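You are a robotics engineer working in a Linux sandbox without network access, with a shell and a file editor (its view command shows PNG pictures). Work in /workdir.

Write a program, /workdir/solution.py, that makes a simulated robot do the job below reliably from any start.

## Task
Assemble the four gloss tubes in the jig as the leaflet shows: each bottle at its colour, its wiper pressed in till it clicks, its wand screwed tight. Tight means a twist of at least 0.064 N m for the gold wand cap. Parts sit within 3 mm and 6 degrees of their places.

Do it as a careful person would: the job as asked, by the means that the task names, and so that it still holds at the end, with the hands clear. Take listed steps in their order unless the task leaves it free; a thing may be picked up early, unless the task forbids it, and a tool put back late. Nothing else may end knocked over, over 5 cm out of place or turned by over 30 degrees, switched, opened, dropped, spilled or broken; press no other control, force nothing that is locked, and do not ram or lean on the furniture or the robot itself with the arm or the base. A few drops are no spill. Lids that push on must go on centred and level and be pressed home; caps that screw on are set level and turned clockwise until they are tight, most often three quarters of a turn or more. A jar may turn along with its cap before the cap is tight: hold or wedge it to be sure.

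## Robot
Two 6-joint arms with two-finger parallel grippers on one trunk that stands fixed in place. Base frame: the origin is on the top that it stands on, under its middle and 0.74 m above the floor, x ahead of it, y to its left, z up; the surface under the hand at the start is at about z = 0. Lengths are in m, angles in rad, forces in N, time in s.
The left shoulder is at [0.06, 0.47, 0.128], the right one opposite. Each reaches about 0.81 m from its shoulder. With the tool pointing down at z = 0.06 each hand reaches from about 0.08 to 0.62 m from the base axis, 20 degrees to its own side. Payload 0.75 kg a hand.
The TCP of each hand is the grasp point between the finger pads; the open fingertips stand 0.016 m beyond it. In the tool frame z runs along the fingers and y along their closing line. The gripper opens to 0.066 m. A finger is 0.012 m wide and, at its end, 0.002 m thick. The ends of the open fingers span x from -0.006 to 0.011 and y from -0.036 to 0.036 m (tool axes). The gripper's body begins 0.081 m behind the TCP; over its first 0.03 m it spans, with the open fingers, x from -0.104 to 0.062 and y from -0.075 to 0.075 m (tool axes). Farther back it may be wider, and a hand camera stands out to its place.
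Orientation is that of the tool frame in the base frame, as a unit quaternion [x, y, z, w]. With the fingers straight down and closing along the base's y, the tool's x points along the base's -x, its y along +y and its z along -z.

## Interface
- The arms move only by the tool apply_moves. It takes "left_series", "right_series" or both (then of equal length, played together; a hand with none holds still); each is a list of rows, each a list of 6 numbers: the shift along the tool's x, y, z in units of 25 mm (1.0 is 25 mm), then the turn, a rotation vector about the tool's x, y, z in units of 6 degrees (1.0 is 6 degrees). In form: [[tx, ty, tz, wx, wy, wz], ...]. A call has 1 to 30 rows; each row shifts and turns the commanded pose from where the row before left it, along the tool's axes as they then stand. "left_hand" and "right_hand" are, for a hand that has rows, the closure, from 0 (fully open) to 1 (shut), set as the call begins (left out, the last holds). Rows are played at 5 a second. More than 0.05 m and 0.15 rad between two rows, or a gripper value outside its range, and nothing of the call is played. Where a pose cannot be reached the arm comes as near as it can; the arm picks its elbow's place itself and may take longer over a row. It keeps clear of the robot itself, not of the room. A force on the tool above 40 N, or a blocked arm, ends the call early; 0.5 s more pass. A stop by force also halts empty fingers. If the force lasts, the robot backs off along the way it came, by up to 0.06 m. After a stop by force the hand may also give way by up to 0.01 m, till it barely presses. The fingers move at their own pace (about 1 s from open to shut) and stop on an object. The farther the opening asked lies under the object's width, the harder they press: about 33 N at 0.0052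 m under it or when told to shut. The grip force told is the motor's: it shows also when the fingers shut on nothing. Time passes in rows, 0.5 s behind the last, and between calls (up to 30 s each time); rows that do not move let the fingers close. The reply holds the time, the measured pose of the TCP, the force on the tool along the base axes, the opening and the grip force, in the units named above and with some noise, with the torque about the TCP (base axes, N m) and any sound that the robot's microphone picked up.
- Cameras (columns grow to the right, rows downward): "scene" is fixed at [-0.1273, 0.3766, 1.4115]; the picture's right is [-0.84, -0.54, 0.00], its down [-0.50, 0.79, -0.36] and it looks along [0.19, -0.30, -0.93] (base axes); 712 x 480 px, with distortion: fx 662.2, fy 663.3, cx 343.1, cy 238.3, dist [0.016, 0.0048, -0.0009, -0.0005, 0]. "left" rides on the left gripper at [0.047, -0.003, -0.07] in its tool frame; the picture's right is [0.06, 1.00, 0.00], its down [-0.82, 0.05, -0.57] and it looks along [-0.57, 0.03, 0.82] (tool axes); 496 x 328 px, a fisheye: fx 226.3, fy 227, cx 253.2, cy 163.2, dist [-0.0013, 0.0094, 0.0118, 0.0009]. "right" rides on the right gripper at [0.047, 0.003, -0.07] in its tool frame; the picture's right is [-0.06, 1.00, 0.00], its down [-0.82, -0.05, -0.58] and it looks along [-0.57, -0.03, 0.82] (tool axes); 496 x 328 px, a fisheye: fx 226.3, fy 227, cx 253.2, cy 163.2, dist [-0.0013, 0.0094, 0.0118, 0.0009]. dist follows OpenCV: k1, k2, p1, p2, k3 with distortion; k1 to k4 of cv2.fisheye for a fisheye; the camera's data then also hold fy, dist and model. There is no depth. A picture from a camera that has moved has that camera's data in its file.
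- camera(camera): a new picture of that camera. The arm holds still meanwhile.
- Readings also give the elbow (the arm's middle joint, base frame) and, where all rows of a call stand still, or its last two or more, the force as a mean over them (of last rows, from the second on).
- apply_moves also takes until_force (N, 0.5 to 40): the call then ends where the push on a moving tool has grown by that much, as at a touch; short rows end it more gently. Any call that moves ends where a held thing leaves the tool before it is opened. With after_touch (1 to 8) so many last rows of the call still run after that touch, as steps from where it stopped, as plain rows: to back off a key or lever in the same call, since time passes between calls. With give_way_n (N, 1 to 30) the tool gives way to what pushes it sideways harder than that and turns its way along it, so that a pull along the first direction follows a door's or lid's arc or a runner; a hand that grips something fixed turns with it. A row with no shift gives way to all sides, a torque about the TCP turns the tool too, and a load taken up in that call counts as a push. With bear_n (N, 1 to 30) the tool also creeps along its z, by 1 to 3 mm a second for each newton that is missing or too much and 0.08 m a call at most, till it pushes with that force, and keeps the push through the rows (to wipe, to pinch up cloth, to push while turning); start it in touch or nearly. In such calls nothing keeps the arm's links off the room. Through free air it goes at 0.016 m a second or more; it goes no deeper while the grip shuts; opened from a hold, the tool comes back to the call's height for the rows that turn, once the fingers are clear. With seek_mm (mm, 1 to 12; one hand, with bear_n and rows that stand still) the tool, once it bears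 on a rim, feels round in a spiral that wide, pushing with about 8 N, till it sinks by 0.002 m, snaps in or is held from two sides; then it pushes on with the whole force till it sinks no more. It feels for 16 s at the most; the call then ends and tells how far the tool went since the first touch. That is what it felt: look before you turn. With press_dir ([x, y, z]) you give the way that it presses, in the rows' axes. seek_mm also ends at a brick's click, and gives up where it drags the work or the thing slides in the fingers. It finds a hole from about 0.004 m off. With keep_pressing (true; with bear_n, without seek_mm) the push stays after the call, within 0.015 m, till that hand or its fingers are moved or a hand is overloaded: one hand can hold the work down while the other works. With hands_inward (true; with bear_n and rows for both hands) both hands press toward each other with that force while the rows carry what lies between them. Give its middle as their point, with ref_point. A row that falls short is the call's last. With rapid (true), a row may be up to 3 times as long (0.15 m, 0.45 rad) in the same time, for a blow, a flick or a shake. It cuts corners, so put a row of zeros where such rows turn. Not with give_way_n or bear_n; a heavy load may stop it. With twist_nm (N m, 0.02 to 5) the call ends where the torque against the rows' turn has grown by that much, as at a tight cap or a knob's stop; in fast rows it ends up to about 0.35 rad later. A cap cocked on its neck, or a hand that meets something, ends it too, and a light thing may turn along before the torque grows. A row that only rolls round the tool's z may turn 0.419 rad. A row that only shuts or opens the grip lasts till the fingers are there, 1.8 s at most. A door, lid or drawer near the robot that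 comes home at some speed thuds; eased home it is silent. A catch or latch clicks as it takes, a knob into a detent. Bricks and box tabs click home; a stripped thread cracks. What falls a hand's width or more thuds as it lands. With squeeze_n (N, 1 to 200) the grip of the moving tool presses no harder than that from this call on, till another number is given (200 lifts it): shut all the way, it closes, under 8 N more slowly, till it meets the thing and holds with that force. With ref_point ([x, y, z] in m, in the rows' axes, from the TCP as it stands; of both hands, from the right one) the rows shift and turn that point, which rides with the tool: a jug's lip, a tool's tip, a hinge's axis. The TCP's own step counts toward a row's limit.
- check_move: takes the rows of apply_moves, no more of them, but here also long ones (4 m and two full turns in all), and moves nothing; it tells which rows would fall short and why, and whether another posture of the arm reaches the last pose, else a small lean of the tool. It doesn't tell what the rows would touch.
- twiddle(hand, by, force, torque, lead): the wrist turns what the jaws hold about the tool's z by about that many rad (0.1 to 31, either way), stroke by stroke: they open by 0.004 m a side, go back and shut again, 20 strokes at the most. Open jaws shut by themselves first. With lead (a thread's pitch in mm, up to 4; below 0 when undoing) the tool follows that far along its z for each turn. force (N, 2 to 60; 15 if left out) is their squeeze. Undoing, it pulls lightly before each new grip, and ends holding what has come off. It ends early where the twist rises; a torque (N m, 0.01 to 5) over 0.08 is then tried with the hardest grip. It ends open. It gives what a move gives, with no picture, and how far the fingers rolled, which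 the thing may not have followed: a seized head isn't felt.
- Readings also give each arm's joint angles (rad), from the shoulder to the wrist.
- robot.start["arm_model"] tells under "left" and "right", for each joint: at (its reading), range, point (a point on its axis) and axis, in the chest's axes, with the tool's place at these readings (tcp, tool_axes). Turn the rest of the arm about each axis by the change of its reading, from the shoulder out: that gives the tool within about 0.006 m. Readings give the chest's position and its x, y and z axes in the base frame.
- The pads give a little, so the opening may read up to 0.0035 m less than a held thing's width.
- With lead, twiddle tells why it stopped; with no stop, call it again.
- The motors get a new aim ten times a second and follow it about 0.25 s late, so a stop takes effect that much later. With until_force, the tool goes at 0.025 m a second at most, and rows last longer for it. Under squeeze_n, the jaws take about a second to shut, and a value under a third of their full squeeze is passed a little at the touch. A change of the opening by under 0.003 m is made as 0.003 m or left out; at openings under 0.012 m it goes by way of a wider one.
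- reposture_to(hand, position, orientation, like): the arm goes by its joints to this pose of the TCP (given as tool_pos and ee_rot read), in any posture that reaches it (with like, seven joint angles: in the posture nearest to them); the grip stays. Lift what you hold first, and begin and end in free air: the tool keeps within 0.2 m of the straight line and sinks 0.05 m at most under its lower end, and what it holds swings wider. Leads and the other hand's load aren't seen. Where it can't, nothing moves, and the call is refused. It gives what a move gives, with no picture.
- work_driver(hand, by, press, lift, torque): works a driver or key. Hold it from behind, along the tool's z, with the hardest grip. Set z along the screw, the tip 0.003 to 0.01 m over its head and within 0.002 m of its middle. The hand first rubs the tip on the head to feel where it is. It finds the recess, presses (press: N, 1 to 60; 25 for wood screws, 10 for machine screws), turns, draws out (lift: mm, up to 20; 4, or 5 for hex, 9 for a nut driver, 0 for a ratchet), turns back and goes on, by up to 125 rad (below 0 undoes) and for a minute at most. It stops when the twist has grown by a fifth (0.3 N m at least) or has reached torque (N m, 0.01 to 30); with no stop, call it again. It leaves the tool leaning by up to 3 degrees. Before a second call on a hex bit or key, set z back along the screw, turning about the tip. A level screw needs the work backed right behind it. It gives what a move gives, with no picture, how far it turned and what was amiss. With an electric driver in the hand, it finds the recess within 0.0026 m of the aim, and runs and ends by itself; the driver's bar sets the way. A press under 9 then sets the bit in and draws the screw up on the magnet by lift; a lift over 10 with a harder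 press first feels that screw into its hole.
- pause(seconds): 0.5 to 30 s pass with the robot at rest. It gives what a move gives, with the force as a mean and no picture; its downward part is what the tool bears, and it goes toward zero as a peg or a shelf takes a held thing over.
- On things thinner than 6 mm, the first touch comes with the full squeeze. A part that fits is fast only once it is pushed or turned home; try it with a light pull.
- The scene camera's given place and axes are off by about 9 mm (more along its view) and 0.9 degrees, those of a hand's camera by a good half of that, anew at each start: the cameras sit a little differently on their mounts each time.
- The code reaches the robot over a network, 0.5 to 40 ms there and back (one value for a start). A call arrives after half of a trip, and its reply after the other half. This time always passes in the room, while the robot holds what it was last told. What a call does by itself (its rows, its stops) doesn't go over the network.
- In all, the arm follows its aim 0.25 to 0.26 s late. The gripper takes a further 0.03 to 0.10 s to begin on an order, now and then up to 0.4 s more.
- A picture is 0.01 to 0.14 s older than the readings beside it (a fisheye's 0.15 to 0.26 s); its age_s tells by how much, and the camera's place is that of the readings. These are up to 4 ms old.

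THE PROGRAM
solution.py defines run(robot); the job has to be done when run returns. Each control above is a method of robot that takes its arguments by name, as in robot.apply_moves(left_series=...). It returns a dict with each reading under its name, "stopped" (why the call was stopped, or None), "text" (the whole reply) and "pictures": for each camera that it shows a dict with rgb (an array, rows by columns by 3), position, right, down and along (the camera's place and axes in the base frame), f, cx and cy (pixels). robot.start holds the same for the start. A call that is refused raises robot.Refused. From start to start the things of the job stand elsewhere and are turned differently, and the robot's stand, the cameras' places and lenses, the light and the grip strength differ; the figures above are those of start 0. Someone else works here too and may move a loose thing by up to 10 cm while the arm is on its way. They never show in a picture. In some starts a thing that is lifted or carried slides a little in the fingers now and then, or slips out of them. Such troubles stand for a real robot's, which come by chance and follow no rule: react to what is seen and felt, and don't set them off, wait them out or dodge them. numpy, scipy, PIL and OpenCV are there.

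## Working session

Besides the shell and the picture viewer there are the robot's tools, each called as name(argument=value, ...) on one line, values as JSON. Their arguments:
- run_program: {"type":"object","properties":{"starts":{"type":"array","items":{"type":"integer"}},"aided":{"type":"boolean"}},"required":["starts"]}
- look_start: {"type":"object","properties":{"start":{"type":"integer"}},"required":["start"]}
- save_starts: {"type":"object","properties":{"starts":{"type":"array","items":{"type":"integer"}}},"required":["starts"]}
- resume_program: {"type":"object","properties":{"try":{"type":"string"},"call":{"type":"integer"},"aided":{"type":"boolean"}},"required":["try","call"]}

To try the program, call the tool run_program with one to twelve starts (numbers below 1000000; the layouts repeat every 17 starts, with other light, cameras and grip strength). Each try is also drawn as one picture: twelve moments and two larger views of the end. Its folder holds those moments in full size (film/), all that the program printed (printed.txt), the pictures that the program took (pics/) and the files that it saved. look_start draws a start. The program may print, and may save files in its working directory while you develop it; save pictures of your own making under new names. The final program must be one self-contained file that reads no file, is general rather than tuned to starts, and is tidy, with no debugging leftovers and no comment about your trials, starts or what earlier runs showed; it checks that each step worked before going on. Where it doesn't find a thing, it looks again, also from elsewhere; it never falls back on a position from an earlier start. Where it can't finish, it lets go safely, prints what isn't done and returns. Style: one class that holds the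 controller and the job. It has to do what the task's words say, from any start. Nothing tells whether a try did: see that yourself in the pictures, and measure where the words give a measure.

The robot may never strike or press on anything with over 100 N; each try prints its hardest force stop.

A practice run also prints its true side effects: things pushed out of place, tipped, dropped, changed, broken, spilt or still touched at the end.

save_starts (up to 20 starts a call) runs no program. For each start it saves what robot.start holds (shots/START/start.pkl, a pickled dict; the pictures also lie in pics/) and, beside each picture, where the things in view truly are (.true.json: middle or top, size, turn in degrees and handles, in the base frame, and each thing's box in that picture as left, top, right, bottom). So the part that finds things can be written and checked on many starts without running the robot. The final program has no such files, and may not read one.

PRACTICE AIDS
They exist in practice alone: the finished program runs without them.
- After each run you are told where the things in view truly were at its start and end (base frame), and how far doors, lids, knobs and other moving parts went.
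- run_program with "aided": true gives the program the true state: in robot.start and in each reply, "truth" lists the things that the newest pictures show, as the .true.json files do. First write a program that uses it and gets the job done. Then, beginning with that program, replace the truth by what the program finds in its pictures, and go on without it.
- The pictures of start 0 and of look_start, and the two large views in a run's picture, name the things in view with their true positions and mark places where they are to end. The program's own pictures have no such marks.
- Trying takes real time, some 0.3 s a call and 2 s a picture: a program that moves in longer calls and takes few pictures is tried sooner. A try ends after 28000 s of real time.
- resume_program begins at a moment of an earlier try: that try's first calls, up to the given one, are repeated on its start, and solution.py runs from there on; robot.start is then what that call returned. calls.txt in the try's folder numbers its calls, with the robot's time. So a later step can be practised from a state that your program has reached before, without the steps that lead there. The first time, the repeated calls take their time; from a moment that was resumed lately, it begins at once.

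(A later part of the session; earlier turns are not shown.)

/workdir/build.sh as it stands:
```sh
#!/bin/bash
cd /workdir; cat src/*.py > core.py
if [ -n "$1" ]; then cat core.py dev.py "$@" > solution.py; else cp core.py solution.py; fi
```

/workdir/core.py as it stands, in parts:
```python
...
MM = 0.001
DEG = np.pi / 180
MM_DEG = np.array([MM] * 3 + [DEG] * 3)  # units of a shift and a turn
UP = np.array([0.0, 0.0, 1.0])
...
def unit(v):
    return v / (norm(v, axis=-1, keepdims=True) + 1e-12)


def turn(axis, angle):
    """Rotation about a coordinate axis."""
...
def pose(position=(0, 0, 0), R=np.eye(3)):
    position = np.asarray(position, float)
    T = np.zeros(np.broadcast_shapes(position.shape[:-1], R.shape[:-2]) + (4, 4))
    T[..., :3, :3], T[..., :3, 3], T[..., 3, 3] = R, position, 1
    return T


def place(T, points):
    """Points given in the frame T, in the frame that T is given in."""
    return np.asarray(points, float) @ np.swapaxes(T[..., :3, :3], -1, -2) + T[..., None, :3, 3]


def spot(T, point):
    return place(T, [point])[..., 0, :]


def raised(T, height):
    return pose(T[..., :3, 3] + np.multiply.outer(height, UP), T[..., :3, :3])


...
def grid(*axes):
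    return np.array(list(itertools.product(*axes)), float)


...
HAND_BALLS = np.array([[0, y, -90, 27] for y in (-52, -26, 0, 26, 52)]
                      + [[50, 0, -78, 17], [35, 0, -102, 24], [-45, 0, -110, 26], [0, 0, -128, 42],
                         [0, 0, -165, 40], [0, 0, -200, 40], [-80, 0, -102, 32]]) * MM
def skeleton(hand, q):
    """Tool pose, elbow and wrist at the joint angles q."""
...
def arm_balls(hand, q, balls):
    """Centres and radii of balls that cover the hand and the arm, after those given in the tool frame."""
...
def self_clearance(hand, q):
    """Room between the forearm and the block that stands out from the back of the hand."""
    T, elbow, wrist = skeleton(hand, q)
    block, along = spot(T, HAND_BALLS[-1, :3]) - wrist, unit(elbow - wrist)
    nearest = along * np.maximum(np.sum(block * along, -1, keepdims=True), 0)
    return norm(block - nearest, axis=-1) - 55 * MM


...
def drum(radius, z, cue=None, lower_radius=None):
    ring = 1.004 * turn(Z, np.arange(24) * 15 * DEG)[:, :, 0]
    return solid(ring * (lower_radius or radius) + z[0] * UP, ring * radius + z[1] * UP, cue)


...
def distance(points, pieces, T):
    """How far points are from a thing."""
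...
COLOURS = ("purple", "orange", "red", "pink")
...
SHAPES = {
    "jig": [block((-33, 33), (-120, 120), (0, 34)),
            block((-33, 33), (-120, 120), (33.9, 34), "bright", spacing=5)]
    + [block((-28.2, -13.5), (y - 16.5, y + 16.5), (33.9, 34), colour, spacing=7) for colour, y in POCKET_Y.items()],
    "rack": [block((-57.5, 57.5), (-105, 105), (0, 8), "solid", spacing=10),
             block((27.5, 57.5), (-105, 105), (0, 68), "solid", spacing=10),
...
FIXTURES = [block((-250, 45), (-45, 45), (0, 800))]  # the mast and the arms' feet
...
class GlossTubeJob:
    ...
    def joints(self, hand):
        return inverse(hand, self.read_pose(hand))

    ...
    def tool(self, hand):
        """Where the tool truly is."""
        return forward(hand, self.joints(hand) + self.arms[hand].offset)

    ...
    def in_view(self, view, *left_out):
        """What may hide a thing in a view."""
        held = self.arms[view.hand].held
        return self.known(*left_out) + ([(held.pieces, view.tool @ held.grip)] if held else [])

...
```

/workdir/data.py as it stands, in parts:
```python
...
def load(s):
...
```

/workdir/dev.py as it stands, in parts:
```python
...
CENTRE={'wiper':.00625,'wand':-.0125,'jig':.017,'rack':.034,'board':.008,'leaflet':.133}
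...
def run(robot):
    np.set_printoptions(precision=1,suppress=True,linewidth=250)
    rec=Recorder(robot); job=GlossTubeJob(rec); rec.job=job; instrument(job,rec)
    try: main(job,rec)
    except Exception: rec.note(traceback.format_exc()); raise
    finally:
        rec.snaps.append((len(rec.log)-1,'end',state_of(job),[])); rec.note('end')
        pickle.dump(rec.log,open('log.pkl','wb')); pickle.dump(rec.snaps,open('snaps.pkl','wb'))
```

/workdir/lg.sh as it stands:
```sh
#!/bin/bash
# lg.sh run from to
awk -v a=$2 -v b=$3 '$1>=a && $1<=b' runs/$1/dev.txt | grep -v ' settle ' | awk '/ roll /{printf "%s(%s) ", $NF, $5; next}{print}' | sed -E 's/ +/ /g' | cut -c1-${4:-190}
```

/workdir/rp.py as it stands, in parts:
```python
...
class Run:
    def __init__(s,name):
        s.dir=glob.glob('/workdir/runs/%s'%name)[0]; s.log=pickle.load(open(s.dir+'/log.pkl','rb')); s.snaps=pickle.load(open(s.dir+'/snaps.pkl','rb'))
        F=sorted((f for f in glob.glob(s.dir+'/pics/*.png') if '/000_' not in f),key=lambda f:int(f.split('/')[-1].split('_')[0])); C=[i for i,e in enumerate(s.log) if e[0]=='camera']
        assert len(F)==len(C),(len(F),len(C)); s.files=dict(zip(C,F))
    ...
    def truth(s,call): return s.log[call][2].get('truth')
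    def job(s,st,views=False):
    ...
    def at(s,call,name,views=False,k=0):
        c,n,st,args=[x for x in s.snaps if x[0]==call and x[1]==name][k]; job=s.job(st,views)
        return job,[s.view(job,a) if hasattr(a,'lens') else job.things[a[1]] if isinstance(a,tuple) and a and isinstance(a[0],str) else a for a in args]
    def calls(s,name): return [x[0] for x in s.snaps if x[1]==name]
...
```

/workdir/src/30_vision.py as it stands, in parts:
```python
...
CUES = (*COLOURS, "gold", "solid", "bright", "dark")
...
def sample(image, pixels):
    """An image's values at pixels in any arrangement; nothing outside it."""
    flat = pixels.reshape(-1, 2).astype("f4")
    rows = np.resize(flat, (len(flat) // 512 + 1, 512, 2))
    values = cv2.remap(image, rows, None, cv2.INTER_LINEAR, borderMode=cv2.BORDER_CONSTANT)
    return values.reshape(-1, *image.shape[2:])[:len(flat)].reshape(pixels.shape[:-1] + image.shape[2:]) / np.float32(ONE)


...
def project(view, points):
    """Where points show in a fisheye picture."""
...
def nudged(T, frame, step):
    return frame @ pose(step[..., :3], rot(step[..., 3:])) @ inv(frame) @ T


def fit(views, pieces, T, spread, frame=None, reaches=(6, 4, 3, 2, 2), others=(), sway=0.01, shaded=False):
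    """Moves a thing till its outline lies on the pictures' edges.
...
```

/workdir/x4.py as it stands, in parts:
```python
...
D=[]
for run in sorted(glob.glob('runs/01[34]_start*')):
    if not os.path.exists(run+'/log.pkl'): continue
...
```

```bash
cd /workdir && cat > x5.py <<'E'
from rp import *
import sys
from dev import CENTRE
D=pickle.load(open('viz/inhand.pkl','rb'))
for kind in ('wiper','wand','bottle'):
  E=[d for d in D if d['kind']==kind or kind=='bottle' and d['kind'] in COLOURS]
  for name,shaded,reaches,sp in (('prior',0,None,0),('plain',0,(7,5,3,2,2),2),('sh.5',.5,(7,5,3,2,2),2),('sh1',1,(7,5,3,2,2),2),('sh1 r4',1,(4,3,2,2),2),('sh2 r4',2,(4,3,2,2),2),('sh1 s4',1,(7,5,3,2,2),4)):
    out=[]
    for d in E:
        v=d['view']; T=v.tool@inv(d['hold'].tool); sh=0
        if reaches:
            f=fit([v],SHAPES[d['kind']],T,np.array([sp,.7,sp,1,sp,1.5])*MM_DEG,v.tool@pose(d['hold'].point),reaches,shaded=shaded); T=f.pose; sh=f.share
        e=(spot(T,[0,0,CENTRE.get(kind,.0365)])-d['true'])*1e3; ahead=unit(v.tool[:3,0]*[1,1,0])
        out.append([e@ahead,e@np.cross(UP,ahead),e[2],abs(np.degrees(np.arccos(T[2,2]))-d['tilt']),sh])
    o=np.array(out); print(kind,len(o),'%-7s'%name,'mean',np.round(o.mean(0),2),'sd',np.round(o.std(0),2),'p95',np.round(np.percentile(np.abs(o),95,0),1),'max',np.abs(o).max(0),'share min %.2f p5 %.2f'%(o[:,4].min(),np.percentile(o[:,4],5)))
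E
sed -i 's/precision=1/precision=2/' rp.py; OMP_NUM_THREADS=1 timeout 550 python x5.py
```

```text
wiper 107 prior   mean [ 0.23 -0.13 -0.54  0.54  0.  ] sd [0.83 0.51 2.21 0.52 0.  ] p95 [1.6 0.9 2.8 1.6 0. ] max [ 2.95  2.1  17.36  2.73  0.  ] share min 0.00 p5 0.00
wiper 107 plain   mean [-0.08 -0.21 -0.09  0.54  0.37] sd [0.75 0.52 2.18 0.51 0.09] p95 [1.3 1.1 2.9 1.3 0.5] max [ 2.95  2.13 16.58  2.87  0.69] share min 0.12 p5 0.23
wiper 107 sh.5    mean [-0.3  -0.15 -0.13  0.57  0.48] sd [0.95 0.55 2.08 0.51 0.11] p95 [1.6 1.  2.2 1.6 0.6] max [ 4.81  1.93 16.7   2.59  0.77] share min 0.22 p5 0.29
wiper 107 sh1     mean [-0.29 -0.14 -0.14  0.54  0.49] sd [0.95 0.54 2.15 0.5  0.11] p95 [1.6 0.9 2.2 1.5 0.7] max [ 4.78  1.93 17.33  2.59  0.82] share min 0.27 p5 0.30
wiper 107 sh1 r4  mean [-0.23 -0.12 -0.17  0.56  0.48] sd [0.96 0.55 2.17 0.52 0.11] p95 [1.9 0.9 2.2 1.5 0.7] max [ 3.    1.98 17.3   2.59  0.83] share min 0.24 p5 0.30
wiper 107 sh2 r4  mean [-0.24 -0.14 -0.18  0.54  0.53] sd [0.95 0.57 2.18 0.49 0.12] p95 [1.9 1.  2.3 1.5 0.7] max [ 3.05  2.12 17.39  2.59  0.89] share min 0.28 p5 0.35
wiper 107 sh1 s4  mean [-0.08 -0.18  0.72  1.16  0.53] sd [1.02 0.53 2.46 1.13 0.1 ] p95 [1.6 1.  3.5 3.5 0.7] max [ 5.26  1.93 18.25  4.87  0.75] share min 0.29 p5 0.36
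wand 103 prior   mean [ 1.16 -0.04 -0.97  0.97  0.  ] sd [2.08 0.52 1.38 1.92 0.  ] p95 [3.  1.  2.9 2.5 0. ] max [17.17  1.22  8.89 18.89  0.  ] share min 0.00 p5 0.00
wand 103 plain   mean [ 0.06 -0.1  -0.79  1.02  0.73] sd [1.66 0.55 0.97 1.87 0.13] p95 [1.4 1.1 2.1 2.8 0.9] max [15.38  1.51  7.49 18.01  0.94] share min 0.32 p5 0.56
wand 103 sh.5    mean [ 0.02 -0.1  -0.8   1.04  0.76] sd [1.64 0.55 0.96 1.92 0.1 ] p95 [1.4 1.1 1.9 2.9 0.9] max [14.79  1.63  7.37 17.08  0.94] share min 0.38 p5 0.63
wand 103 sh1     mean [ 0.02 -0.12 -0.78  0.99  0.78] sd [1.64 0.52 0.98 1.94 0.08] p95 [1.5 1.  2.1 3.  0.9] max [14.9   1.4   7.36 17.46  0.94] share min 0.40 p5 0.68
wand 103 sh1 r4  mean [ 0.17 -0.12 -0.71  0.73  0.79] sd [1.96 0.53 1.04 1.76 0.08] p95 [1.2 1.1 1.5 2.  0.9] max [19.1   1.34  8.84 17.73  0.94] share min 0.51 p5 0.66
wand 103 sh2 r4  mean [ 0.17 -0.12 -0.68  0.76  0.81] sd [2.03 0.52 1.08 1.75 0.07] p95 [1.2 1.  1.7 1.9 0.9] max [19.78  1.33  9.13 17.75  0.94] share min 0.61 p5 0.70
wand 103 sh1 s4  mean [-0.04 -0.13 -0.87  1.13  0.79] sd [1.32 0.53 1.22 1.85 0.08] p95 [1.2 1.  3.2 5.4 0.9] max [11.83  1.4   6.36 12.63  0.94] share min 0.45 p5 0.66
bottle 104 prior   mean [-0.05 -0.08 -0.45  0.46  0.  ] sd [1.04 0.57 1.31 0.29 0.  ] p95 [2.4 1.2 2.8 1.  0. ] max [3.69 1.76 3.52 1.55 0.  ] share min 0.00 p5 0.00
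bottle 104 plain   mean [-0.57 -0.13 -0.64  0.37  0.73] sd [0.77 0.53 0.42 0.19 0.06] p95 [2.  1.1 1.3 0.7 0.8] max [3.44 1.73 1.68 0.95 0.87] share min 0.54 p5 0.61
bottle 104 sh.5    mean [-0.57 -0.11 -0.74  0.46  0.79] sd [0.78 0.54 0.5  0.53 0.07] p95 [2.  1.  1.5 1.4 0.9] max [3.47 1.73 1.81 3.8  0.9 ] share min 0.52 p5 0.66
bottle 104 sh1     mean [-0.53 -0.1  -0.76  0.58  0.79] sd [0.84 0.55 0.51 0.77 0.07] p95 [2.1 1.  1.5 2.4 0.9] max [3.47 1.72 1.88 4.13 0.91] share min 0.57 p5 0.66
bottle 104 sh1 r4  mean [-0.6  -0.14 -0.67  0.43  0.78] sd [0.85 0.56 0.72 0.36 0.08] p95 [2.2 1.2 1.7 1.  0.9] max [3.47 1.72 2.44 2.45 0.9 ] share min 0.45 p5 0.66
bottle 104 sh2 r4  mean [-0.58 -0.13 -0.68  0.43  0.78] sd [0.91 0.55 0.76 0.36 0.08] p95 [2.2 1.2 1.9 0.9 0.9] max [3.84 1.72 2.5  2.47 0.9 ] share min 0.53 p5 0.65
bottle 104 sh1 s4  mean [-0.58 -0.11 -0.87  0.62  0.79] sd [0.82 0.55 0.57 0.87 0.07] p95 [2.1 1.1 1.8 2.8 0.9] max [3.53 1.72 2.65 4.47 0.91] share min 0.55 p5 0.66
```

```bash
cd /workdir && cp src_014/30_vision.py src/30_vision.py && ./build.sh && cat > x6.py <<'E'
from rp import *
import sys,time
from dev import CENTRE
D=pickle.load(open('viz/inhand.pkl','rb')); rng=np.random.default_rng(0)
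def search(v,kind,T0,point,pen):
    frame, spread = v.tool @ pose(point), np.array([2, 0.7, 2, 1, 2, 1.5]) * MM_DEG
    G=grid((0,-6,6),[0],(0,-6,6),[0],(0,-9,9,-18,18,-27,27),[0])
    F=[fit([v],SHAPES[kind],nudged(T0,frame,g*MM_DEG),spread,frame,(7,5,3)) for g in G]
    sc=np.array([f.share*(f.shown+5) for f in F])*(1-pen*np.any(G!=0,1))
    f=F[np.argmax(sc)]
    return fit([v],SHAPES[kind],f.pose,spread,frame,(3,2,2))
kind=sys.argv[1]
E=[d for d in D if d['kind']==kind or kind=='bottle' and d['kind'] in COLOURS]
t0=time.time()
for pert in (0,1):
    out=[]
    for d in E:
        v=d['view']; T=v.tool@inv(d['hold'].tool)
        if pert: T=nudged(T,v.tool@pose(d['hold'].point),rng.uniform(-1,1,6)*[8,0,8,0,20,0]*MM_DEG)
        f=search(v,d['kind'],T,d['hold'].point,.1); T=f.pose
        e=(spot(T,[0,0,CENTRE.get(kind,.0365)])-d['true'])*1e3; ahead=unit(v.tool[:3,0]*[1,1,0])
        out.append([e@ahead,e@np.cross(UP,ahead),e[2],abs(np.degrees(np.arccos(T[2,2]))-d['tilt']),f.share])
        if norm(e)>4 or out[-1][3]>4: print('   ',d['run'],d['call'],np.array(out[-1]),f.shown)
    o=np.array(out); print(kind,len(o),pert,'mean',np.round(o.mean(0),2),'sd',np.round(o.std(0),2),'p95',np.round(np.percentile(np.abs(o),95,0),1),'max',np.abs(o).max(0),'share min %.2f p5 %.2f'%(o[:,4].min(),np.percentile(o[:,4],5)),time.time()-t0)
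E
(OMP_NUM_THREADS=1 timeout 550 python x6.py wand > /tmp/a.txt 2>&1 &  OMP_NUM_THREADS=1 timeout 550 python x6.py bottle > /tmp/b.txt 2>&1; wait); cat /tmp/a.txt /tmp/b.txt
```

```text
    014_start16 535 [-1.39 -0.26 -7.18  8.74  0.58] 109
    014_start16 582 [-3.55 -0.2  -5.23 15.4   0.6 ] 119
    014_start2 533 [-2.8  -0.9  -1.58  7.28  0.57] 107
    014_start9 538 [-1.69  0.22 -0.75  4.75  0.51] 113
    014_start9 541 [-5.43 -1.94 10.42  2.26  0.43] 110
wand 103 0 mean [-0.29 -0.12 -0.68  1.29  0.74] sd [0.96 0.6  1.56 1.98 0.12] p95 [1.7 1.2 2.4 3.6 0.9] max [ 5.43  1.94 10.42 15.4   0.94] share min 0.43 p5 0.56 58.07723593711853
    013_start13 396 [-2.46 -0.64 -2.27  8.63  0.54] 115
    013_start5 444 [-3.72 -0.99 -4.29 16.49  0.54] 119
    014_start1 430 [-1.85 -0.04 -4.31  9.85  0.62] 110
    014_start14 408 [-0.95 -0.35 -1.81  4.03  0.57] 110
    014_start16 582 [-1.22 -0.05 -2.93  4.44  0.67] 108
    014_start2 441 [-0.18 -1.46 -3.83  4.93  0.78] 107
    014_start2 533 [-2.91 -0.93 -1.36  7.13  0.56] 107
    014_start7 507 [-2.38 -0.07 -4.38  7.28  0.6 ] 112
    014_start7 556 [-0.64 -0.77 -1.57  4.78  0.72] 105
    014_start7 559 [-1.7  -0.35 -3.36  9.13  0.6 ] 110
    014_start8 433 [-1.07  0.79 -4.34  8.39  0.6 ] 118
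    014_start8 527 [-1.58 -0.56 -4.05  9.93  0.56] 114
    014_start9 485 [ 4.88 -0.5  -3.87  5.73  0.44] 118
    014_start9 538 [-3.24  0.31 -0.4   9.28  0.51] 116
    014_start9 541 [-2.13 -0.6  -2.78 11.18  0.4 ] 121
wand 103 1 mean [-0.32 -0.12 -1.13  2.12  0.73] sd [1.08 0.59 1.2  2.9  0.12] p95 [2.4 1.1 3.9 9.1 0.9] max [ 4.88  1.82  4.38 16.49  0.94] share min 0.40 p5 0.55 111.7409656047821
bottle 104 0 mean [-0.6  -0.13 -0.7   0.37  0.73] sd [0.77 0.53 0.43 0.2  0.06] p95 [2.1 1.  1.5 0.7 0.8] max [3.53 1.73 1.9  1.12 0.84] share min 0.54 p5 0.61 52.40121865272522
bottle 104 1 mean [-0.59 -0.12 -0.69  0.4   0.73] sd [0.78 0.54 0.45 0.32 0.06] p95 [2.1 1.1 1.5 0.8 0.8] max [3.52 1.7  1.85 2.98 0.84] share min 0.52 p5 0.61 103.86431860923767
```

```bash
cd /workdir && cat > x7.py <<'E'
from rp import *
import sys,time
from dev import CENTRE
D=pickle.load(open('viz/inhand.pkl','rb')); rng=np.random.default_rng(int(sys.argv[1]))
E=[d for d in D if d['kind']=='wand']; del D
res=[]
for pert in (0,1) if sys.argv[1]=='0' else (1,1):
    for d in E:
        v=d['view']; T=v.tool@inv(d['hold'].tool); frame=v.tool@pose(d['hold'].point); spread=np.array([2, 0.7, 2, 1, 2, 1.5]) * MM_DEG
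        if pert: T=nudged(T,frame,rng.uniform(-1,1,6)*[8,0,8,0,20,0]*MM_DEG)
        G=grid((0,-6,6),[0],(0,-6,6),[0],(0,-9,9,-18,18,-27,27),[0]); row=[]
        for g in G:
            f=fit([v],SHAPES['wand'],nudged(T,frame,g*MM_DEG),spread,frame,(7,5,3,2,2))
            f=fit([v],SHAPES['wand'],f.pose,spread,frame,(3,2))
            e=(spot(f.pose,[0,0,-.0125])-d['true'])*1e3; tl=abs(np.degrees(np.arccos(f.pose[2,2]))-d['tilt'])
            row.append([f.share*(f.shown+5),f.shown,norm(e[:2]),e[2],tl,*g[[0,2,4]]])
        res.append((pert,d['run'],d['call'],np.array(row)))
pickle.dump(res,open('viz/x7_%s.pkl'%sys.argv[1],'wb'))
E
(OMP_NUM_THREADS=1 timeout 570 python x7.py 0 > /tmp/a.txt 2>&1 &  OMP_NUM_THREADS=1 timeout 570 python x7.py 1 > /tmp/b.txt 2>&1; wait); cat /tmp/a.txt /tmp/b.txt
cat > x8.py <<'E'
import pickle,numpy as np
R=pickle.load(open('viz/x7_0.pkl','rb'))+pickle.load(open('viz/x7_1.pkl','rb'))
for lam in (0,.25,.5,1,2):
  for margin in (0,5,10,15,25):
    s=''
    for p in (0,1):
        o=[]
        for pert,run,call,A in R:
            if pert!=p: continue
            sc=(A[:,0]-lam*(A[:,1]-A[:,0]))/(1+lam); sc[0]+=margin; o.append(A[np.argmax(sc)])
        o=np.array(o); s+=' | pert%d n%d bad(>2.5mm or 4deg) %.1f%% gross %.1f%%'%(p,len(o),100*np.mean((o[:,2]>2.5)|(o[:,4]>4)),100*np.mean((o[:,2]>5)|(o[:,4]>8)))
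    print(lam,margin,s)
E
python x8.py
```

```text
0 0  | pert0 n103 bad(>2.5mm or 4deg) 18.4% gross 7.8% | pert1 n309 bad(>2.5mm or 4deg) 17.2% gross 7.1%
0 5  | pert0 n103 bad(>2.5mm or 4deg) 11.7% gross 2.9% | pert1 n309 bad(>2.5mm or 4deg) 17.2% gross 7.8%
0 10  | pert0 n103 bad(>2.5mm or 4deg) 3.9% gross 1.0% | pert1 n309 bad(>2.5mm or 4deg) 22.7% gross 11.7%
0 15  | pert0 n103 bad(>2.5mm or 4deg) 0.0% gross 0.0% | pert1 n309 bad(>2.5mm or 4deg) 23.9% gross 12.3%
0 25  | pert0 n103 bad(>2.5mm or 4deg) 1.0% gross 1.0% | pert1 n309 bad(>2.5mm or 4deg) 27.2% gross 13.6%
0.25 0  | pert0 n103 bad(>2.5mm or 4deg) 11.7% gross 2.9% | pert1 n309 bad(>2.5mm or 4deg) 13.6% gross 4.5%
0.25 5  | pert0 n103 bad(>2.5mm or 4deg) 6.8% gross 1.0% | pert1 n309 bad(>2.5mm or 4deg) 13.6% gross 5.2%
0.25 10  | pert0 n103 bad(>2.5mm or 4deg) 2.9% gross 1.0% | pert1 n309 bad(>2.5mm or 4deg) 18.1% gross 9.1%
0.25 15  | pert0 n103 bad(>2.5mm or 4deg) 0.0% gross 0.0% | pert1 n309 bad(>2.5mm or 4deg) 22.3% gross 10.7%
0.25 25  | pert0 n103 bad(>2.5mm or 4deg) 1.0% gross 1.0% | pert1 n309 bad(>2.5mm or 4deg) 25.2% gross 12.9%
0.5 0  | pert0 n103 bad(>2.5mm or 4deg) 10.7% gross 2.9% | pert1 n309 bad(>2.5mm or 4deg) 9.7% gross 2.3%
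0.5 5  | pert0 n103 bad(>2.5mm or 4deg) 5.8% gross 1.9% | pert1 n309 bad(>2.5mm or 4deg) 10.4% gross 2.6%
0.5 10  | pert0 n103 bad(>2.5mm or 4deg) 2.9% gross 1.9% | pert1 n309 bad(>2.5mm or 4deg) 13.9% gross 5.8%
0.5 15  | pert0 n103 bad(>2.5mm or 4deg) 1.0% gross 1.0% | pert1 n309 bad(>2.5mm or 4deg) 19.7% gross 9.1%
0.5 25  | pert0 n103 bad(>2.5mm or 4deg) 1.0% gross 1.0% | pert1 n309 bad(>2.5mm or 4deg) 23.6% gross 12.9%
1 0  | pert0 n103 bad(>2.5mm or 4deg) 9.7% gross 1.9% | pert1 n309 bad(>2.5mm or 4deg) 8.1% gross 4.2%
1 5  | pert0 n103 bad(>2.5mm or 4deg) 4.9% gross 1.9% | pert1 n309 bad(>2.5mm or 4deg) 8.7% gross 4.5%
1 10  | pert0 n103 bad(>2.5mm or 4deg) 1.9% gross 1.9% | pert1 n309 bad(>2.5mm or 4deg) 11.7% gross 6.5%
1 15  | pert0 n103 bad(>2.5mm or 4deg) 1.9% gross 1.9% | pert1 n309 bad(>2.5mm or 4deg) 19.1% gross 12.3%
1 25  | pert0 n103 bad(>2.5mm or 4deg) 1.9% gross 1.9% | pert1 n309 bad(>2.5mm or 4deg) 27.5% gross 17.2%
2 0  | pert0 n103 bad(>2.5mm or 4deg) 26.2% gross 25.2% | pert1 n309 bad(>2.5mm or 4deg) 23.3% gross 21.7%
2 5  | pert0 n103 bad(>2.5mm or 4deg) 13.6% gross 12.6% | pert1 n309 bad(>2.5mm or 4deg) 23.0% gross 20.7%
2 10  | pert0 n103 bad(>2.5mm or 4deg) 4.9% gross 4.9% | pert1 n309 bad(>2.5mm or 4deg) 24.3% gross 20.7%
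2 15  | pert0 n103 bad(>2.5mm or 4deg) 2.9% gross 2.9% | pert1 n309 bad(>2.5mm or 4deg) 28.8% gross 23.9%
2 25  | pert0 n103 bad(>2.5mm or 4deg) 2.9% gross 2.9% | pert1 n309 bad(>2.5mm or 4deg) 34.6% gross 25.9%
```

```bash
cd /workdir && rm viz/x7_*.pkl; ./lg.sh 014_start7 280 312 260; cat > x9.py <<'E'
from rp import *
R=Run('014_start7'); job,_=R.at([c for c in R.calls('advance') if c<287][-1],'advance')
for c in (286,287,291,292,297,298,306,309):
    n,kw,r,_=R.log[c]
    if n=='camera': continue
    job.reading=r; q=job.joints('right'); T,el,wr=skeleton('right',q)
    C,rad=arm_balls('right',q,[[0,0,0,0]]); d=distance(C,FIXTURES,np.eye(4))-rad
    print(c,q,'tcp',T[:3,3]*1e3,'x',T[:3,0],'z',T[:3,2],'el',el*1e3,'wr',wr*1e3,'self %.0f'%(self_clearance('right',q)*1e3),'fix %.0f'%(d.min()*1e3),d.argmin(), C[d.argmin()]*1e3, 'block',spot(T,HAND_BALLS[-1,:3])*1e3)
E
python x9.py
```

```text
 280 367 121 fingers 32 -> 31.7 
 283 369 122 see_tube orange err [ 6.1 -0. 0.1] tilt 0/0 yaw 0.3 sh 0.74/325 last 0.68/114 n10
 283 369 122 seated orange 2 True 
 283 369 122 advance red
 283 369 122 fetch wiper
 283 369 125 take wiper@[ 171. -380. 6.] right a15 h12 o25 lean15 side0 c1.1
 286 378 126 see_again wiper True err [5.6 0.8 0.3] tilt 0/0 sh 0.91/50 last 0.91/50 n9
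 287 380 126 # None ["right hand out of reach, approached as far as the arm can: row 5 (row 5: the arm would meet the robot's body; short by 0.012 m and 0.0 rad)"]
 287 380 126 !! take the right arm was stopped shares 
 287 380 126 !! fetch the right arm was stopped shares 
 287 380 126 !! advance the right arm was stopped shares 
 287 380 126 recover
 288 381 126 advance red
 288 381 126 fetch wiper
 288 381 128 take wiper@[ 171. -380. 6.] right a15 h12 o25 lean15 side-0 c1.3
 291 386 129 see_again wiper True err [5.3 0.5 0.2] tilt 0/0 sh 0.89/50 last 0.13/46 n9
 292 387 129 # None ["right hand out of reach, approached as far as the arm can: row 1 (row 1: the arm would meet the robot's body; short by 0.004 m and 0.0 rad)"]
 292 387 129 !! take the right arm was stopped shares 
 292 387 129 !! fetch the right arm was stopped shares 
 292 387 129 !! advance the right arm was stopped shares 
 292 387 129 recover
 293 388 129 advance red
 293 388 129 fetch wiper
 293 388 131 take wiper@[ 170. -380. 6.] right a15 h12 o32 lean15 side-0 c1.2
 296 392 131 see_again wiper True err [5.4 0.7 0.3] tilt 0/0 sh 0.91/50 last 0.91/50 n9
 297 394 132 fingers 25 -> 27.3 
 298 395 132 # None ["right hand out of reach, approached as far as the arm can: row 3 (row 3: the arm would meet the robot's body; short by 0.01 m and 0.0 rad)"]
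 298 395 132 !! take the right arm was stopped shares 
 298 395 132 !! fetch the right arm was stopped shares 
 298 395 132 !! advance the right arm was stopped shares 
 298 395 132 recover
 299 396 132 advance pink
 299 396 132 fetch wiper
 299 396 134 take wiper@[ 170. -380. 6.] right a30 h12 o32 lean30 side-0 c1.5
 302 400 134 see_again wiper True err [5.4 0.8 0.3] tilt 0/0 sh 0.91/48 last 0.91/48 n9
 303 402 134 fingers 25 -> 24.2 
 306 405 134 see_again wiper True err [5.7 0.7 0.2] tilt 0/0 sh 0.81/48 last 0.81/48 n9
 308 406 134 push True [-0.5 0.3 0.2] F [ 1.3 -0.1 2.7]
 309 408 134 fingers 0 -> 14.0 
287 [ 0.49 -0.35  2.58  0.12  1.18  0.38] tcp [ 171.7 -384.1   55.9] x [-0.96 -0.05  0.28] z [-0.28 -0.02 -0.96] el [  18.6  -492.26  430.31] wr [ 228.24 -379.56  247.69] self 72 fix 28 6 [ 145.85 -384.59  144.87] block [ 277.17 -378.17  131.04]
292 [ 0.49 -0.46  2.49  0.11  1.38  0.4 ] tcp [ 170.  -387.2   97.2] x [-0.96 -0.05  0.29] z [-0.28 -0.03 -0.96] el [  -9.64 -507.14  423.59] wr [ 226.87 -381.01  288.84] self 72 fix 48 0 [ 170.  -387.2   97.2] block [ 275.58 -380.36  172.1 ]
297 [ 0.5  -0.46  2.47  0.1   1.42  0.41] tcp [ 171.3 -386.5  106.6] x [-0.96 -0.05  0.29] z [-0.29 -0.04 -0.96] el [ -10.92 -508.39  423.12] wr [ 228.86 -378.6   297.97] self 72 fix 50 0 [ 171.3 -386.5  106.6] block [ 277.13 -378.57  181.04]
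298 [ 0.5  -0.41  2.53  0.11  1.3   0.39] tcp [ 170.8 -386.4   78.4] x [-0.96 -0.05  0.29] z [-0.29 -0.04 -0.96] el [   4.22 -500.18  427.3 ] wr [ 228.72 -378.71  269.67] self 72 fix 47 6 [ 145.64 -386.14  167.57] block [ 276.74 -378.09  152.64]
309 [ 0.39 -0.02  2.5   0.19  1.19  0.22] tcp [ 174.5 -384.7   21.4] x [-0.85 -0.05  0.53] z [-0.53 -0.03 -0.85] el [ 111.16 -448.77  428.89] wr [ 280.13 -378.65  191.12] self 72 fix 24 0 [ 174.5 -384.7   21.4] block [ 296.15 -377.82   65.64]
```

```bash
cd /workdir && ./lg.sh 014_start8 486 530 250 | cut -c1-250; cat runs/014_start8/calls.txt | sed -n '495,502p' | cut -c1-200; cat u5.py
```

```text
 486 606 162 see_again wand True err [-6.6 -0.3 -0.5] tilt 90/90 sh 0.67/157 last 0.59/146 n9
 490 610 163 see_again wand True err [-7. 0.1 -1.4] tilt 89/90 sh 0.59/148 last 0.53/131 n9
 493 613 163 push True [ 0.3 0.5 -1.3] F [-3.2 -0.7 8.1]
 495 614 163 fingers 0 -> 4.8 
 496 616 163 put_down right
 497 618 163 # stopped in row 5 (right hand): the held thing left the tool; the commanded pose is now the measured one ['stopped in row 5 (right hand): the held thing left the tool; the commanded pose is now the measured one']
 497 618 163 !! put_down the right arm was stopped on its way shares 
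 497 618 163 !! fetch the right arm was stopped on its way shares 
 497 618 163 !! advance the right arm was stopped on its way shares 
 497 618 163 recover
 498 619 163 advance red
 507 629 165 take_stock missing [] hints [] sh 0.65/290 last 0.15/389 n5
 507 629 165 fetch wand
 507 629 171 take wand@[ 290. -325. 11.] right a61 h16 o29 lean32 side-15 c5.0
 510 641 171 see_again wand True err [-7.7 1.2 -0.1] tilt 90/90 sh 0.87/120 last 0.25/119 n9
 513 644 172 see_again wand True err [-7.4 1.1 0.2] tilt 90/90 sh 0.82/142 last 0.81/142 n9
 517 647 172 push True [ 0.2 -0.8 -1.6] F [ 1. -1.1 2.9]
 519 649 172 fingers 0 -> 21.2 
 523 657 172 see_in_hand wand slid [-0.6 0.1 0.6] [0.1 1.8 0.3] | err [-4.5 0.4 -1.4] tilt 3/3 w20.9 sh 0.90/96 last 0.90/96 n1
 523 657 174 see_tube red err [-5.7 -0.1 -0.1] tilt 0/0 yaw 0.5 sh 0.75/201 last 0.61/124 n10
 527 661 174 see_in_hand wand slid [-0.3 0.1 0.2] [0.1 1.9 0.4] | err [-5. -0.3 -0.9] tilt 0/0 w20.9 sh 0.63/96 last 0.63/96 n1
 527 661 176 see_tube red err [-5.3 -0.1 -0.4] tilt 0/0 yaw 0.1 sh 0.67/159 last 0.52/113 n10
 527 661 176 lower right
 529 665 176 push True [ 0.2 -0.9 -1.8] F [-0.2 0.7 2. ]
 530 666 176 push True [ 0.3 -0.8 -1.1] F [0.9 1.9 2. ]
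495 614.4 s apply_moves
496 616.0 s apply_moves
497 618.1 s apply_moves
498 618.8 s apply_moves
499 622.4 s apply_moves
500 623.4 s pause
501 623.4 s camera
502 625.3 s apply_moves
from u2 import *
np.set_printoptions(precision=0)
def desc(h,T): return '%s l%.0f s%.0f'%(h[0],np.degrees(np.arccos(-T[2,2])),np.degrees(np.arcsin(abs(T[2,1]))))
for s in map(int,sys.argv[1:]):
    job,views,T=setup(s); o=[]; t0=time.time()
    def take(part,g):
        job.things=[t for t in job.things if t is not part]; job.arms[g.hand].held=part; part.hold=g.hold; part.grip=inv(g.hold.tool)
        job.park(OTHER[g.hand]); job.travel(g.hand,g.top,g.hold.opening)
        o.append('%s a%.0f h%.0f o%.0f c%.1f'%(desc(g.hand,g.tool),np.degrees(np.arccos(-g.hold.tool[2,2])),spot(g.hold.tool,g.hold.point)[2]*1e3,g.hold.opening*1e3,g.cost) if g.cost>float(os.environ.get('C',3.5)) else '%s%.1f'%(g.hand[0],g.cost))
    def put(h,places):
        held=job.arms[h].held; held.pose=places[0]; job.things.append(held); job.arms[h].held=None; o.append('RELAY%s'%(places[0][:2,3]*1e3))
    job.take=take; job.put_down=put; import os
    for stage in range(5):
        o.append('|')
        for c in COLOURS:
          try:
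            if stage in(2,4):
                pt=PAD if stage==2 else np.zeros(3); tools=job.foot(c)@pose([0,0,.0755 if stage==2 else .099])@yaws(15)@pose(R=TOOL_DOWN)@pose(-pt)
                cs={h:job.approaches(h,tools,np.array([4,10,40])*MM,.01 if stage==2 else .037).cost.min() for h in SIDE}; h=min(cs,key=cs.get)
                if stage==4:
                    q=job.posture(h,tools[0]); Q=np.tile(q,(57,1)); Q[:,5]=np.arange(-2.8,2.81,.1); fr=job.clearance(h,Q,.037)>MM
                    if not fr.all(): o.append('free%d'%fr.sum())
                if cs[h]>1.5: o.append('%s%.1f'%(h[0],cs[h]))
            else:
                kind,height=parts_of(c,stage+1)[-1]; way=HANDLING[kind]; rises=np.linspace(way.way_in[-1]+7*MM,way.entry+45*MM,5); seat=raised(job.foot(c),height)
                for _ in range(3):
                    if not any(a.held for a in job.arms.values()): job.fetch(kind,seat,rises)
                h=[h for h in SIDE if job.arms[h].held][0]; tool=job.best_release(h,[seat],rises); job.travel(h,job.posture(h,raised(tool,rises[-1]))); job.arms[h].held=None
          except Setback as e: o.append('!!'+str(e)); [setattr(a,'held',None) for a in job.arms.values()]
          job.set_stage(c,stage+1)
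    print(s,*o,'%.0fs'%(time.time()-t0),flush=True)
```

```bash
cd /workdir && cat > x10.py <<'E'
from rp import *
import os,sys
out=[]
for run in sorted(glob.glob('runs/01[34]_start*')):
    if not os.path.exists(run+'/log.pkl'): continue
    R=Run(run[5:])
    for s in R.snaps:
        if s[1]!='seated': continue
        job,a=R.at(s[0],'seated'); v,col,foot,stage=a
        if stage>3: continue
        ring=place(foot,7*MM*turn(Z,np.arange(24)*15*DEG)[:,:,0]+73*MM*UP); c=sample(v.cues[CUES.index(col)],project(v,ring))
        T=raised(foot,.063); f=fit([v],SHAPES['wiper'],T,np.array([1,1,1,1.5,1.5,2])*MM_DEG,None,(3,2,2),job.in_view(v))
        f2=fit([v],SHAPES['wiper'][1:3],T,np.array([1,1,1,1.5,1.5,2])*MM_DEG,None,(3,2,2),job.in_view(v))
        tl=-1
        if stage>1:
            t=min([t for t in R.truth(s[0]) if 'wiper' in t['name']],key=lambda t:norm(t['centre']-spot(T,[0,0,.006]))); tl=t['tilt']
        out.append((run[9:],s[0],col,stage,tl,np.mean(c),np.percentile(c,25),f.share,f2.share,norm((f2.pose[:3,3]-T[:3,3])[:2])*1e3))
for name,sel in (('bare',lambda o:o[3]==1),('seated',lambda o:o[3]>1 and o[4]<5)):
    for col in COLOURS:
        A=np.array([o[5:] for o in out if sel(o) and o[2]==col]); print(name,col,len(A),'min',A.min(0),'med',np.median(A,0),'max',A.max(0))
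for o in out:
    if o[4]>=5: print(o[:5],np.array(o[5:]))
E
OMP_NUM_THREADS=1 timeout 550 python x10.py
```

```text
bare purple 13 min [0.69 0.45 0.26 0.26 0.12] med [0.96 0.97 0.37 0.37 0.37] max [0.98 0.98 0.42 0.42 0.71]
bare orange 13 min [0.79 0.75 0.32 0.32 0.21] med [0.89 0.87 0.38 0.38 0.48] max [0.91 0.91 0.48 0.48 0.8 ]
bare red 13 min [0.95 0.97 0.23 0.23 0.27] med [0.98 0.98 0.33 0.33 0.42] max [0.98 0.98 0.47 0.47 0.86]
bare pink 13 min [0.77 0.72 0.33 0.33 0.16] med [0.8  0.81 0.38 0.38 0.31] max [0.83 0.83 0.44 0.44 0.89]
seated purple 26 min [0.02 0.02 0.62 0.62 0.06] med [0.02 0.02 0.89 0.89 0.32] max [0.03 0.03 0.91 0.91 1.11]
seated orange 24 min [0.08 0.06 0.76 0.76 0.13] med [0.12 0.06 0.91 0.91 0.33] max [0.15 0.09 0.91 0.91 0.62]
seated red 26 min [0.   0.   0.65 0.65 0.08] med [0.   0.   0.91 0.91 0.31] max [0.02 0.   0.91 0.91 1.2 ]
seated pink 25 min [0.   0.   0.75 0.75 0.1 ] med [0.   0.   0.89 0.89 0.28] max [0.02 0.   0.91 0.91 0.82]
('start4', 279, 'orange', 2, 26) [0.4  0.07 0.24 0.24 0.87]
('start4', 350, 'pink', 2, 38) [0.35 0.   0.18 0.18 1.33]
('start4', 370, 'orange', 2, 26) [0.57 0.08 0.2  0.2  0.32]
```

```bash
cd /workdir && cat > x11.py <<'E'
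from rp import *
import sys,time
D=[d for d in pickle.load(open('viz/inhand.pkl','rb')) if d['kind']=='wiper']; rng=np.random.default_rng(0)
SH=[drum(6,(0,11.3),'solid',),drum(7.9,(11.3,12.5),'solid')]
for d in D:
    v=d['view']; T=v.tool@inv(d['hold'].tool)
    P=project(v,place(T,13*MM*turn(Z,np.arange(12)*30*DEG)[:,:,0]+6*MM*UP)); c=sample(v.clear,P)
    bg=(sample(v.cues[CUES.index('solid')],P)*c).sum()/c.sum()
    if bg>.55: continue
    frame=v.tool@pose(d['hold'].point); s=''
    for sh in (SHAPES['wiper'],SH):
        F=[fit([v],sh,nudged(T,frame,g*MM_DEG),np.array([2,.7,2,1,2,1.5])*MM_DEG,frame,(7,5,3,2,2)) for g in grid((0,-4,4),[0],(0,-4,4),[0],[0],[0])]
        sc=[f.shown*(f.share-1/3) for f in F]; sc[0]+=.05*F[0].shown; f=F[np.argmax(sc)]
        f=fit([v],sh,f.pose,np.array([2,.7,2,1,2,1.5])*MM_DEG,frame,(3,2))
        e=(spot(f.pose,[0,0,.00625])-d['true'])*1e3; ahead=unit(v.tool[:3,0]*[1,1,0]); s+=' | %5.1f %5.1f sh %.2f/%d #%d'%(e@ahead,e[2],f.share,f.shown,np.argmax(sc))
    e=(spot(T,[0,0,.00625])-d['true'])*1e3
    print(d['run'],d['call'],'a%.0f bg %.2f prior %5.1f %5.1f'%(np.degrees(np.arccos(-d['hold'].tool[2,2])),bg,e@ahead,e[2]),s)
E
OMP_NUM_THREADS=1 timeout 550 python x11.py; rm viz/inhand.pkl
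```

```text
013_start12 251 a0 bg 0.46 prior  -0.2   0.4  |  -0.5   0.5 sh 0.51/44 #0 |  -1.5  -1.0 sh 0.59/24 #0
013_start12 274 a0 bg 0.53 prior  -0.3  -0.2  |   0.0   1.1 sh 0.39/43 #0 |  -1.2  -0.8 sh 0.41/24 #0
013_start13 262 a0 bg 0.42 prior  -0.5  -0.0  |  -1.1  -0.2 sh 0.58/41 #0 |  -1.6  -0.7 sh 0.56/22 #0
013_start5 237 a0 bg 0.47 prior   0.4   0.0  |  -1.1  -1.5 sh 0.45/47 #3 |  -0.9  -0.4 sh 0.63/25 #0
014_start1 227 a0 bg 0.50 prior  -0.4  -2.5  |   1.2   2.4 sh 0.50/40 #7 |  -1.7  -2.0 sh 0.61/23 #3
014_start4 229 a0 bg 0.43 prior  -0.6  -1.4  |  -0.8  -0.6 sh 0.41/44 #0 |  -1.4  -1.3 sh 0.48/22 #0
014_start6 253 a0 bg 0.45 prior   0.9  -0.8  |   2.2   3.8 sh 0.49/43 #1 |  -1.7  -1.3 sh 0.57/25 #0
014_start8 341 a50 bg 0.51 prior   0.5   1.2  |  -0.2   1.5 sh 0.39/43 #0 |  -0.6   0.7 sh 0.19/21 #0
014_start9 228 a0 bg 0.48 prior  -1.7  -0.5  |  -0.4  -0.4 sh 0.52/45 #0 |  -1.3  -1.4 sh 0.46/23 #0
014_start9 252 a0 bg 0.51 prior  -0.4  -0.4  |   0.4   0.5 sh 0.45/40 #0 |  -0.5  -0.8 sh 0.33/22 #0
```

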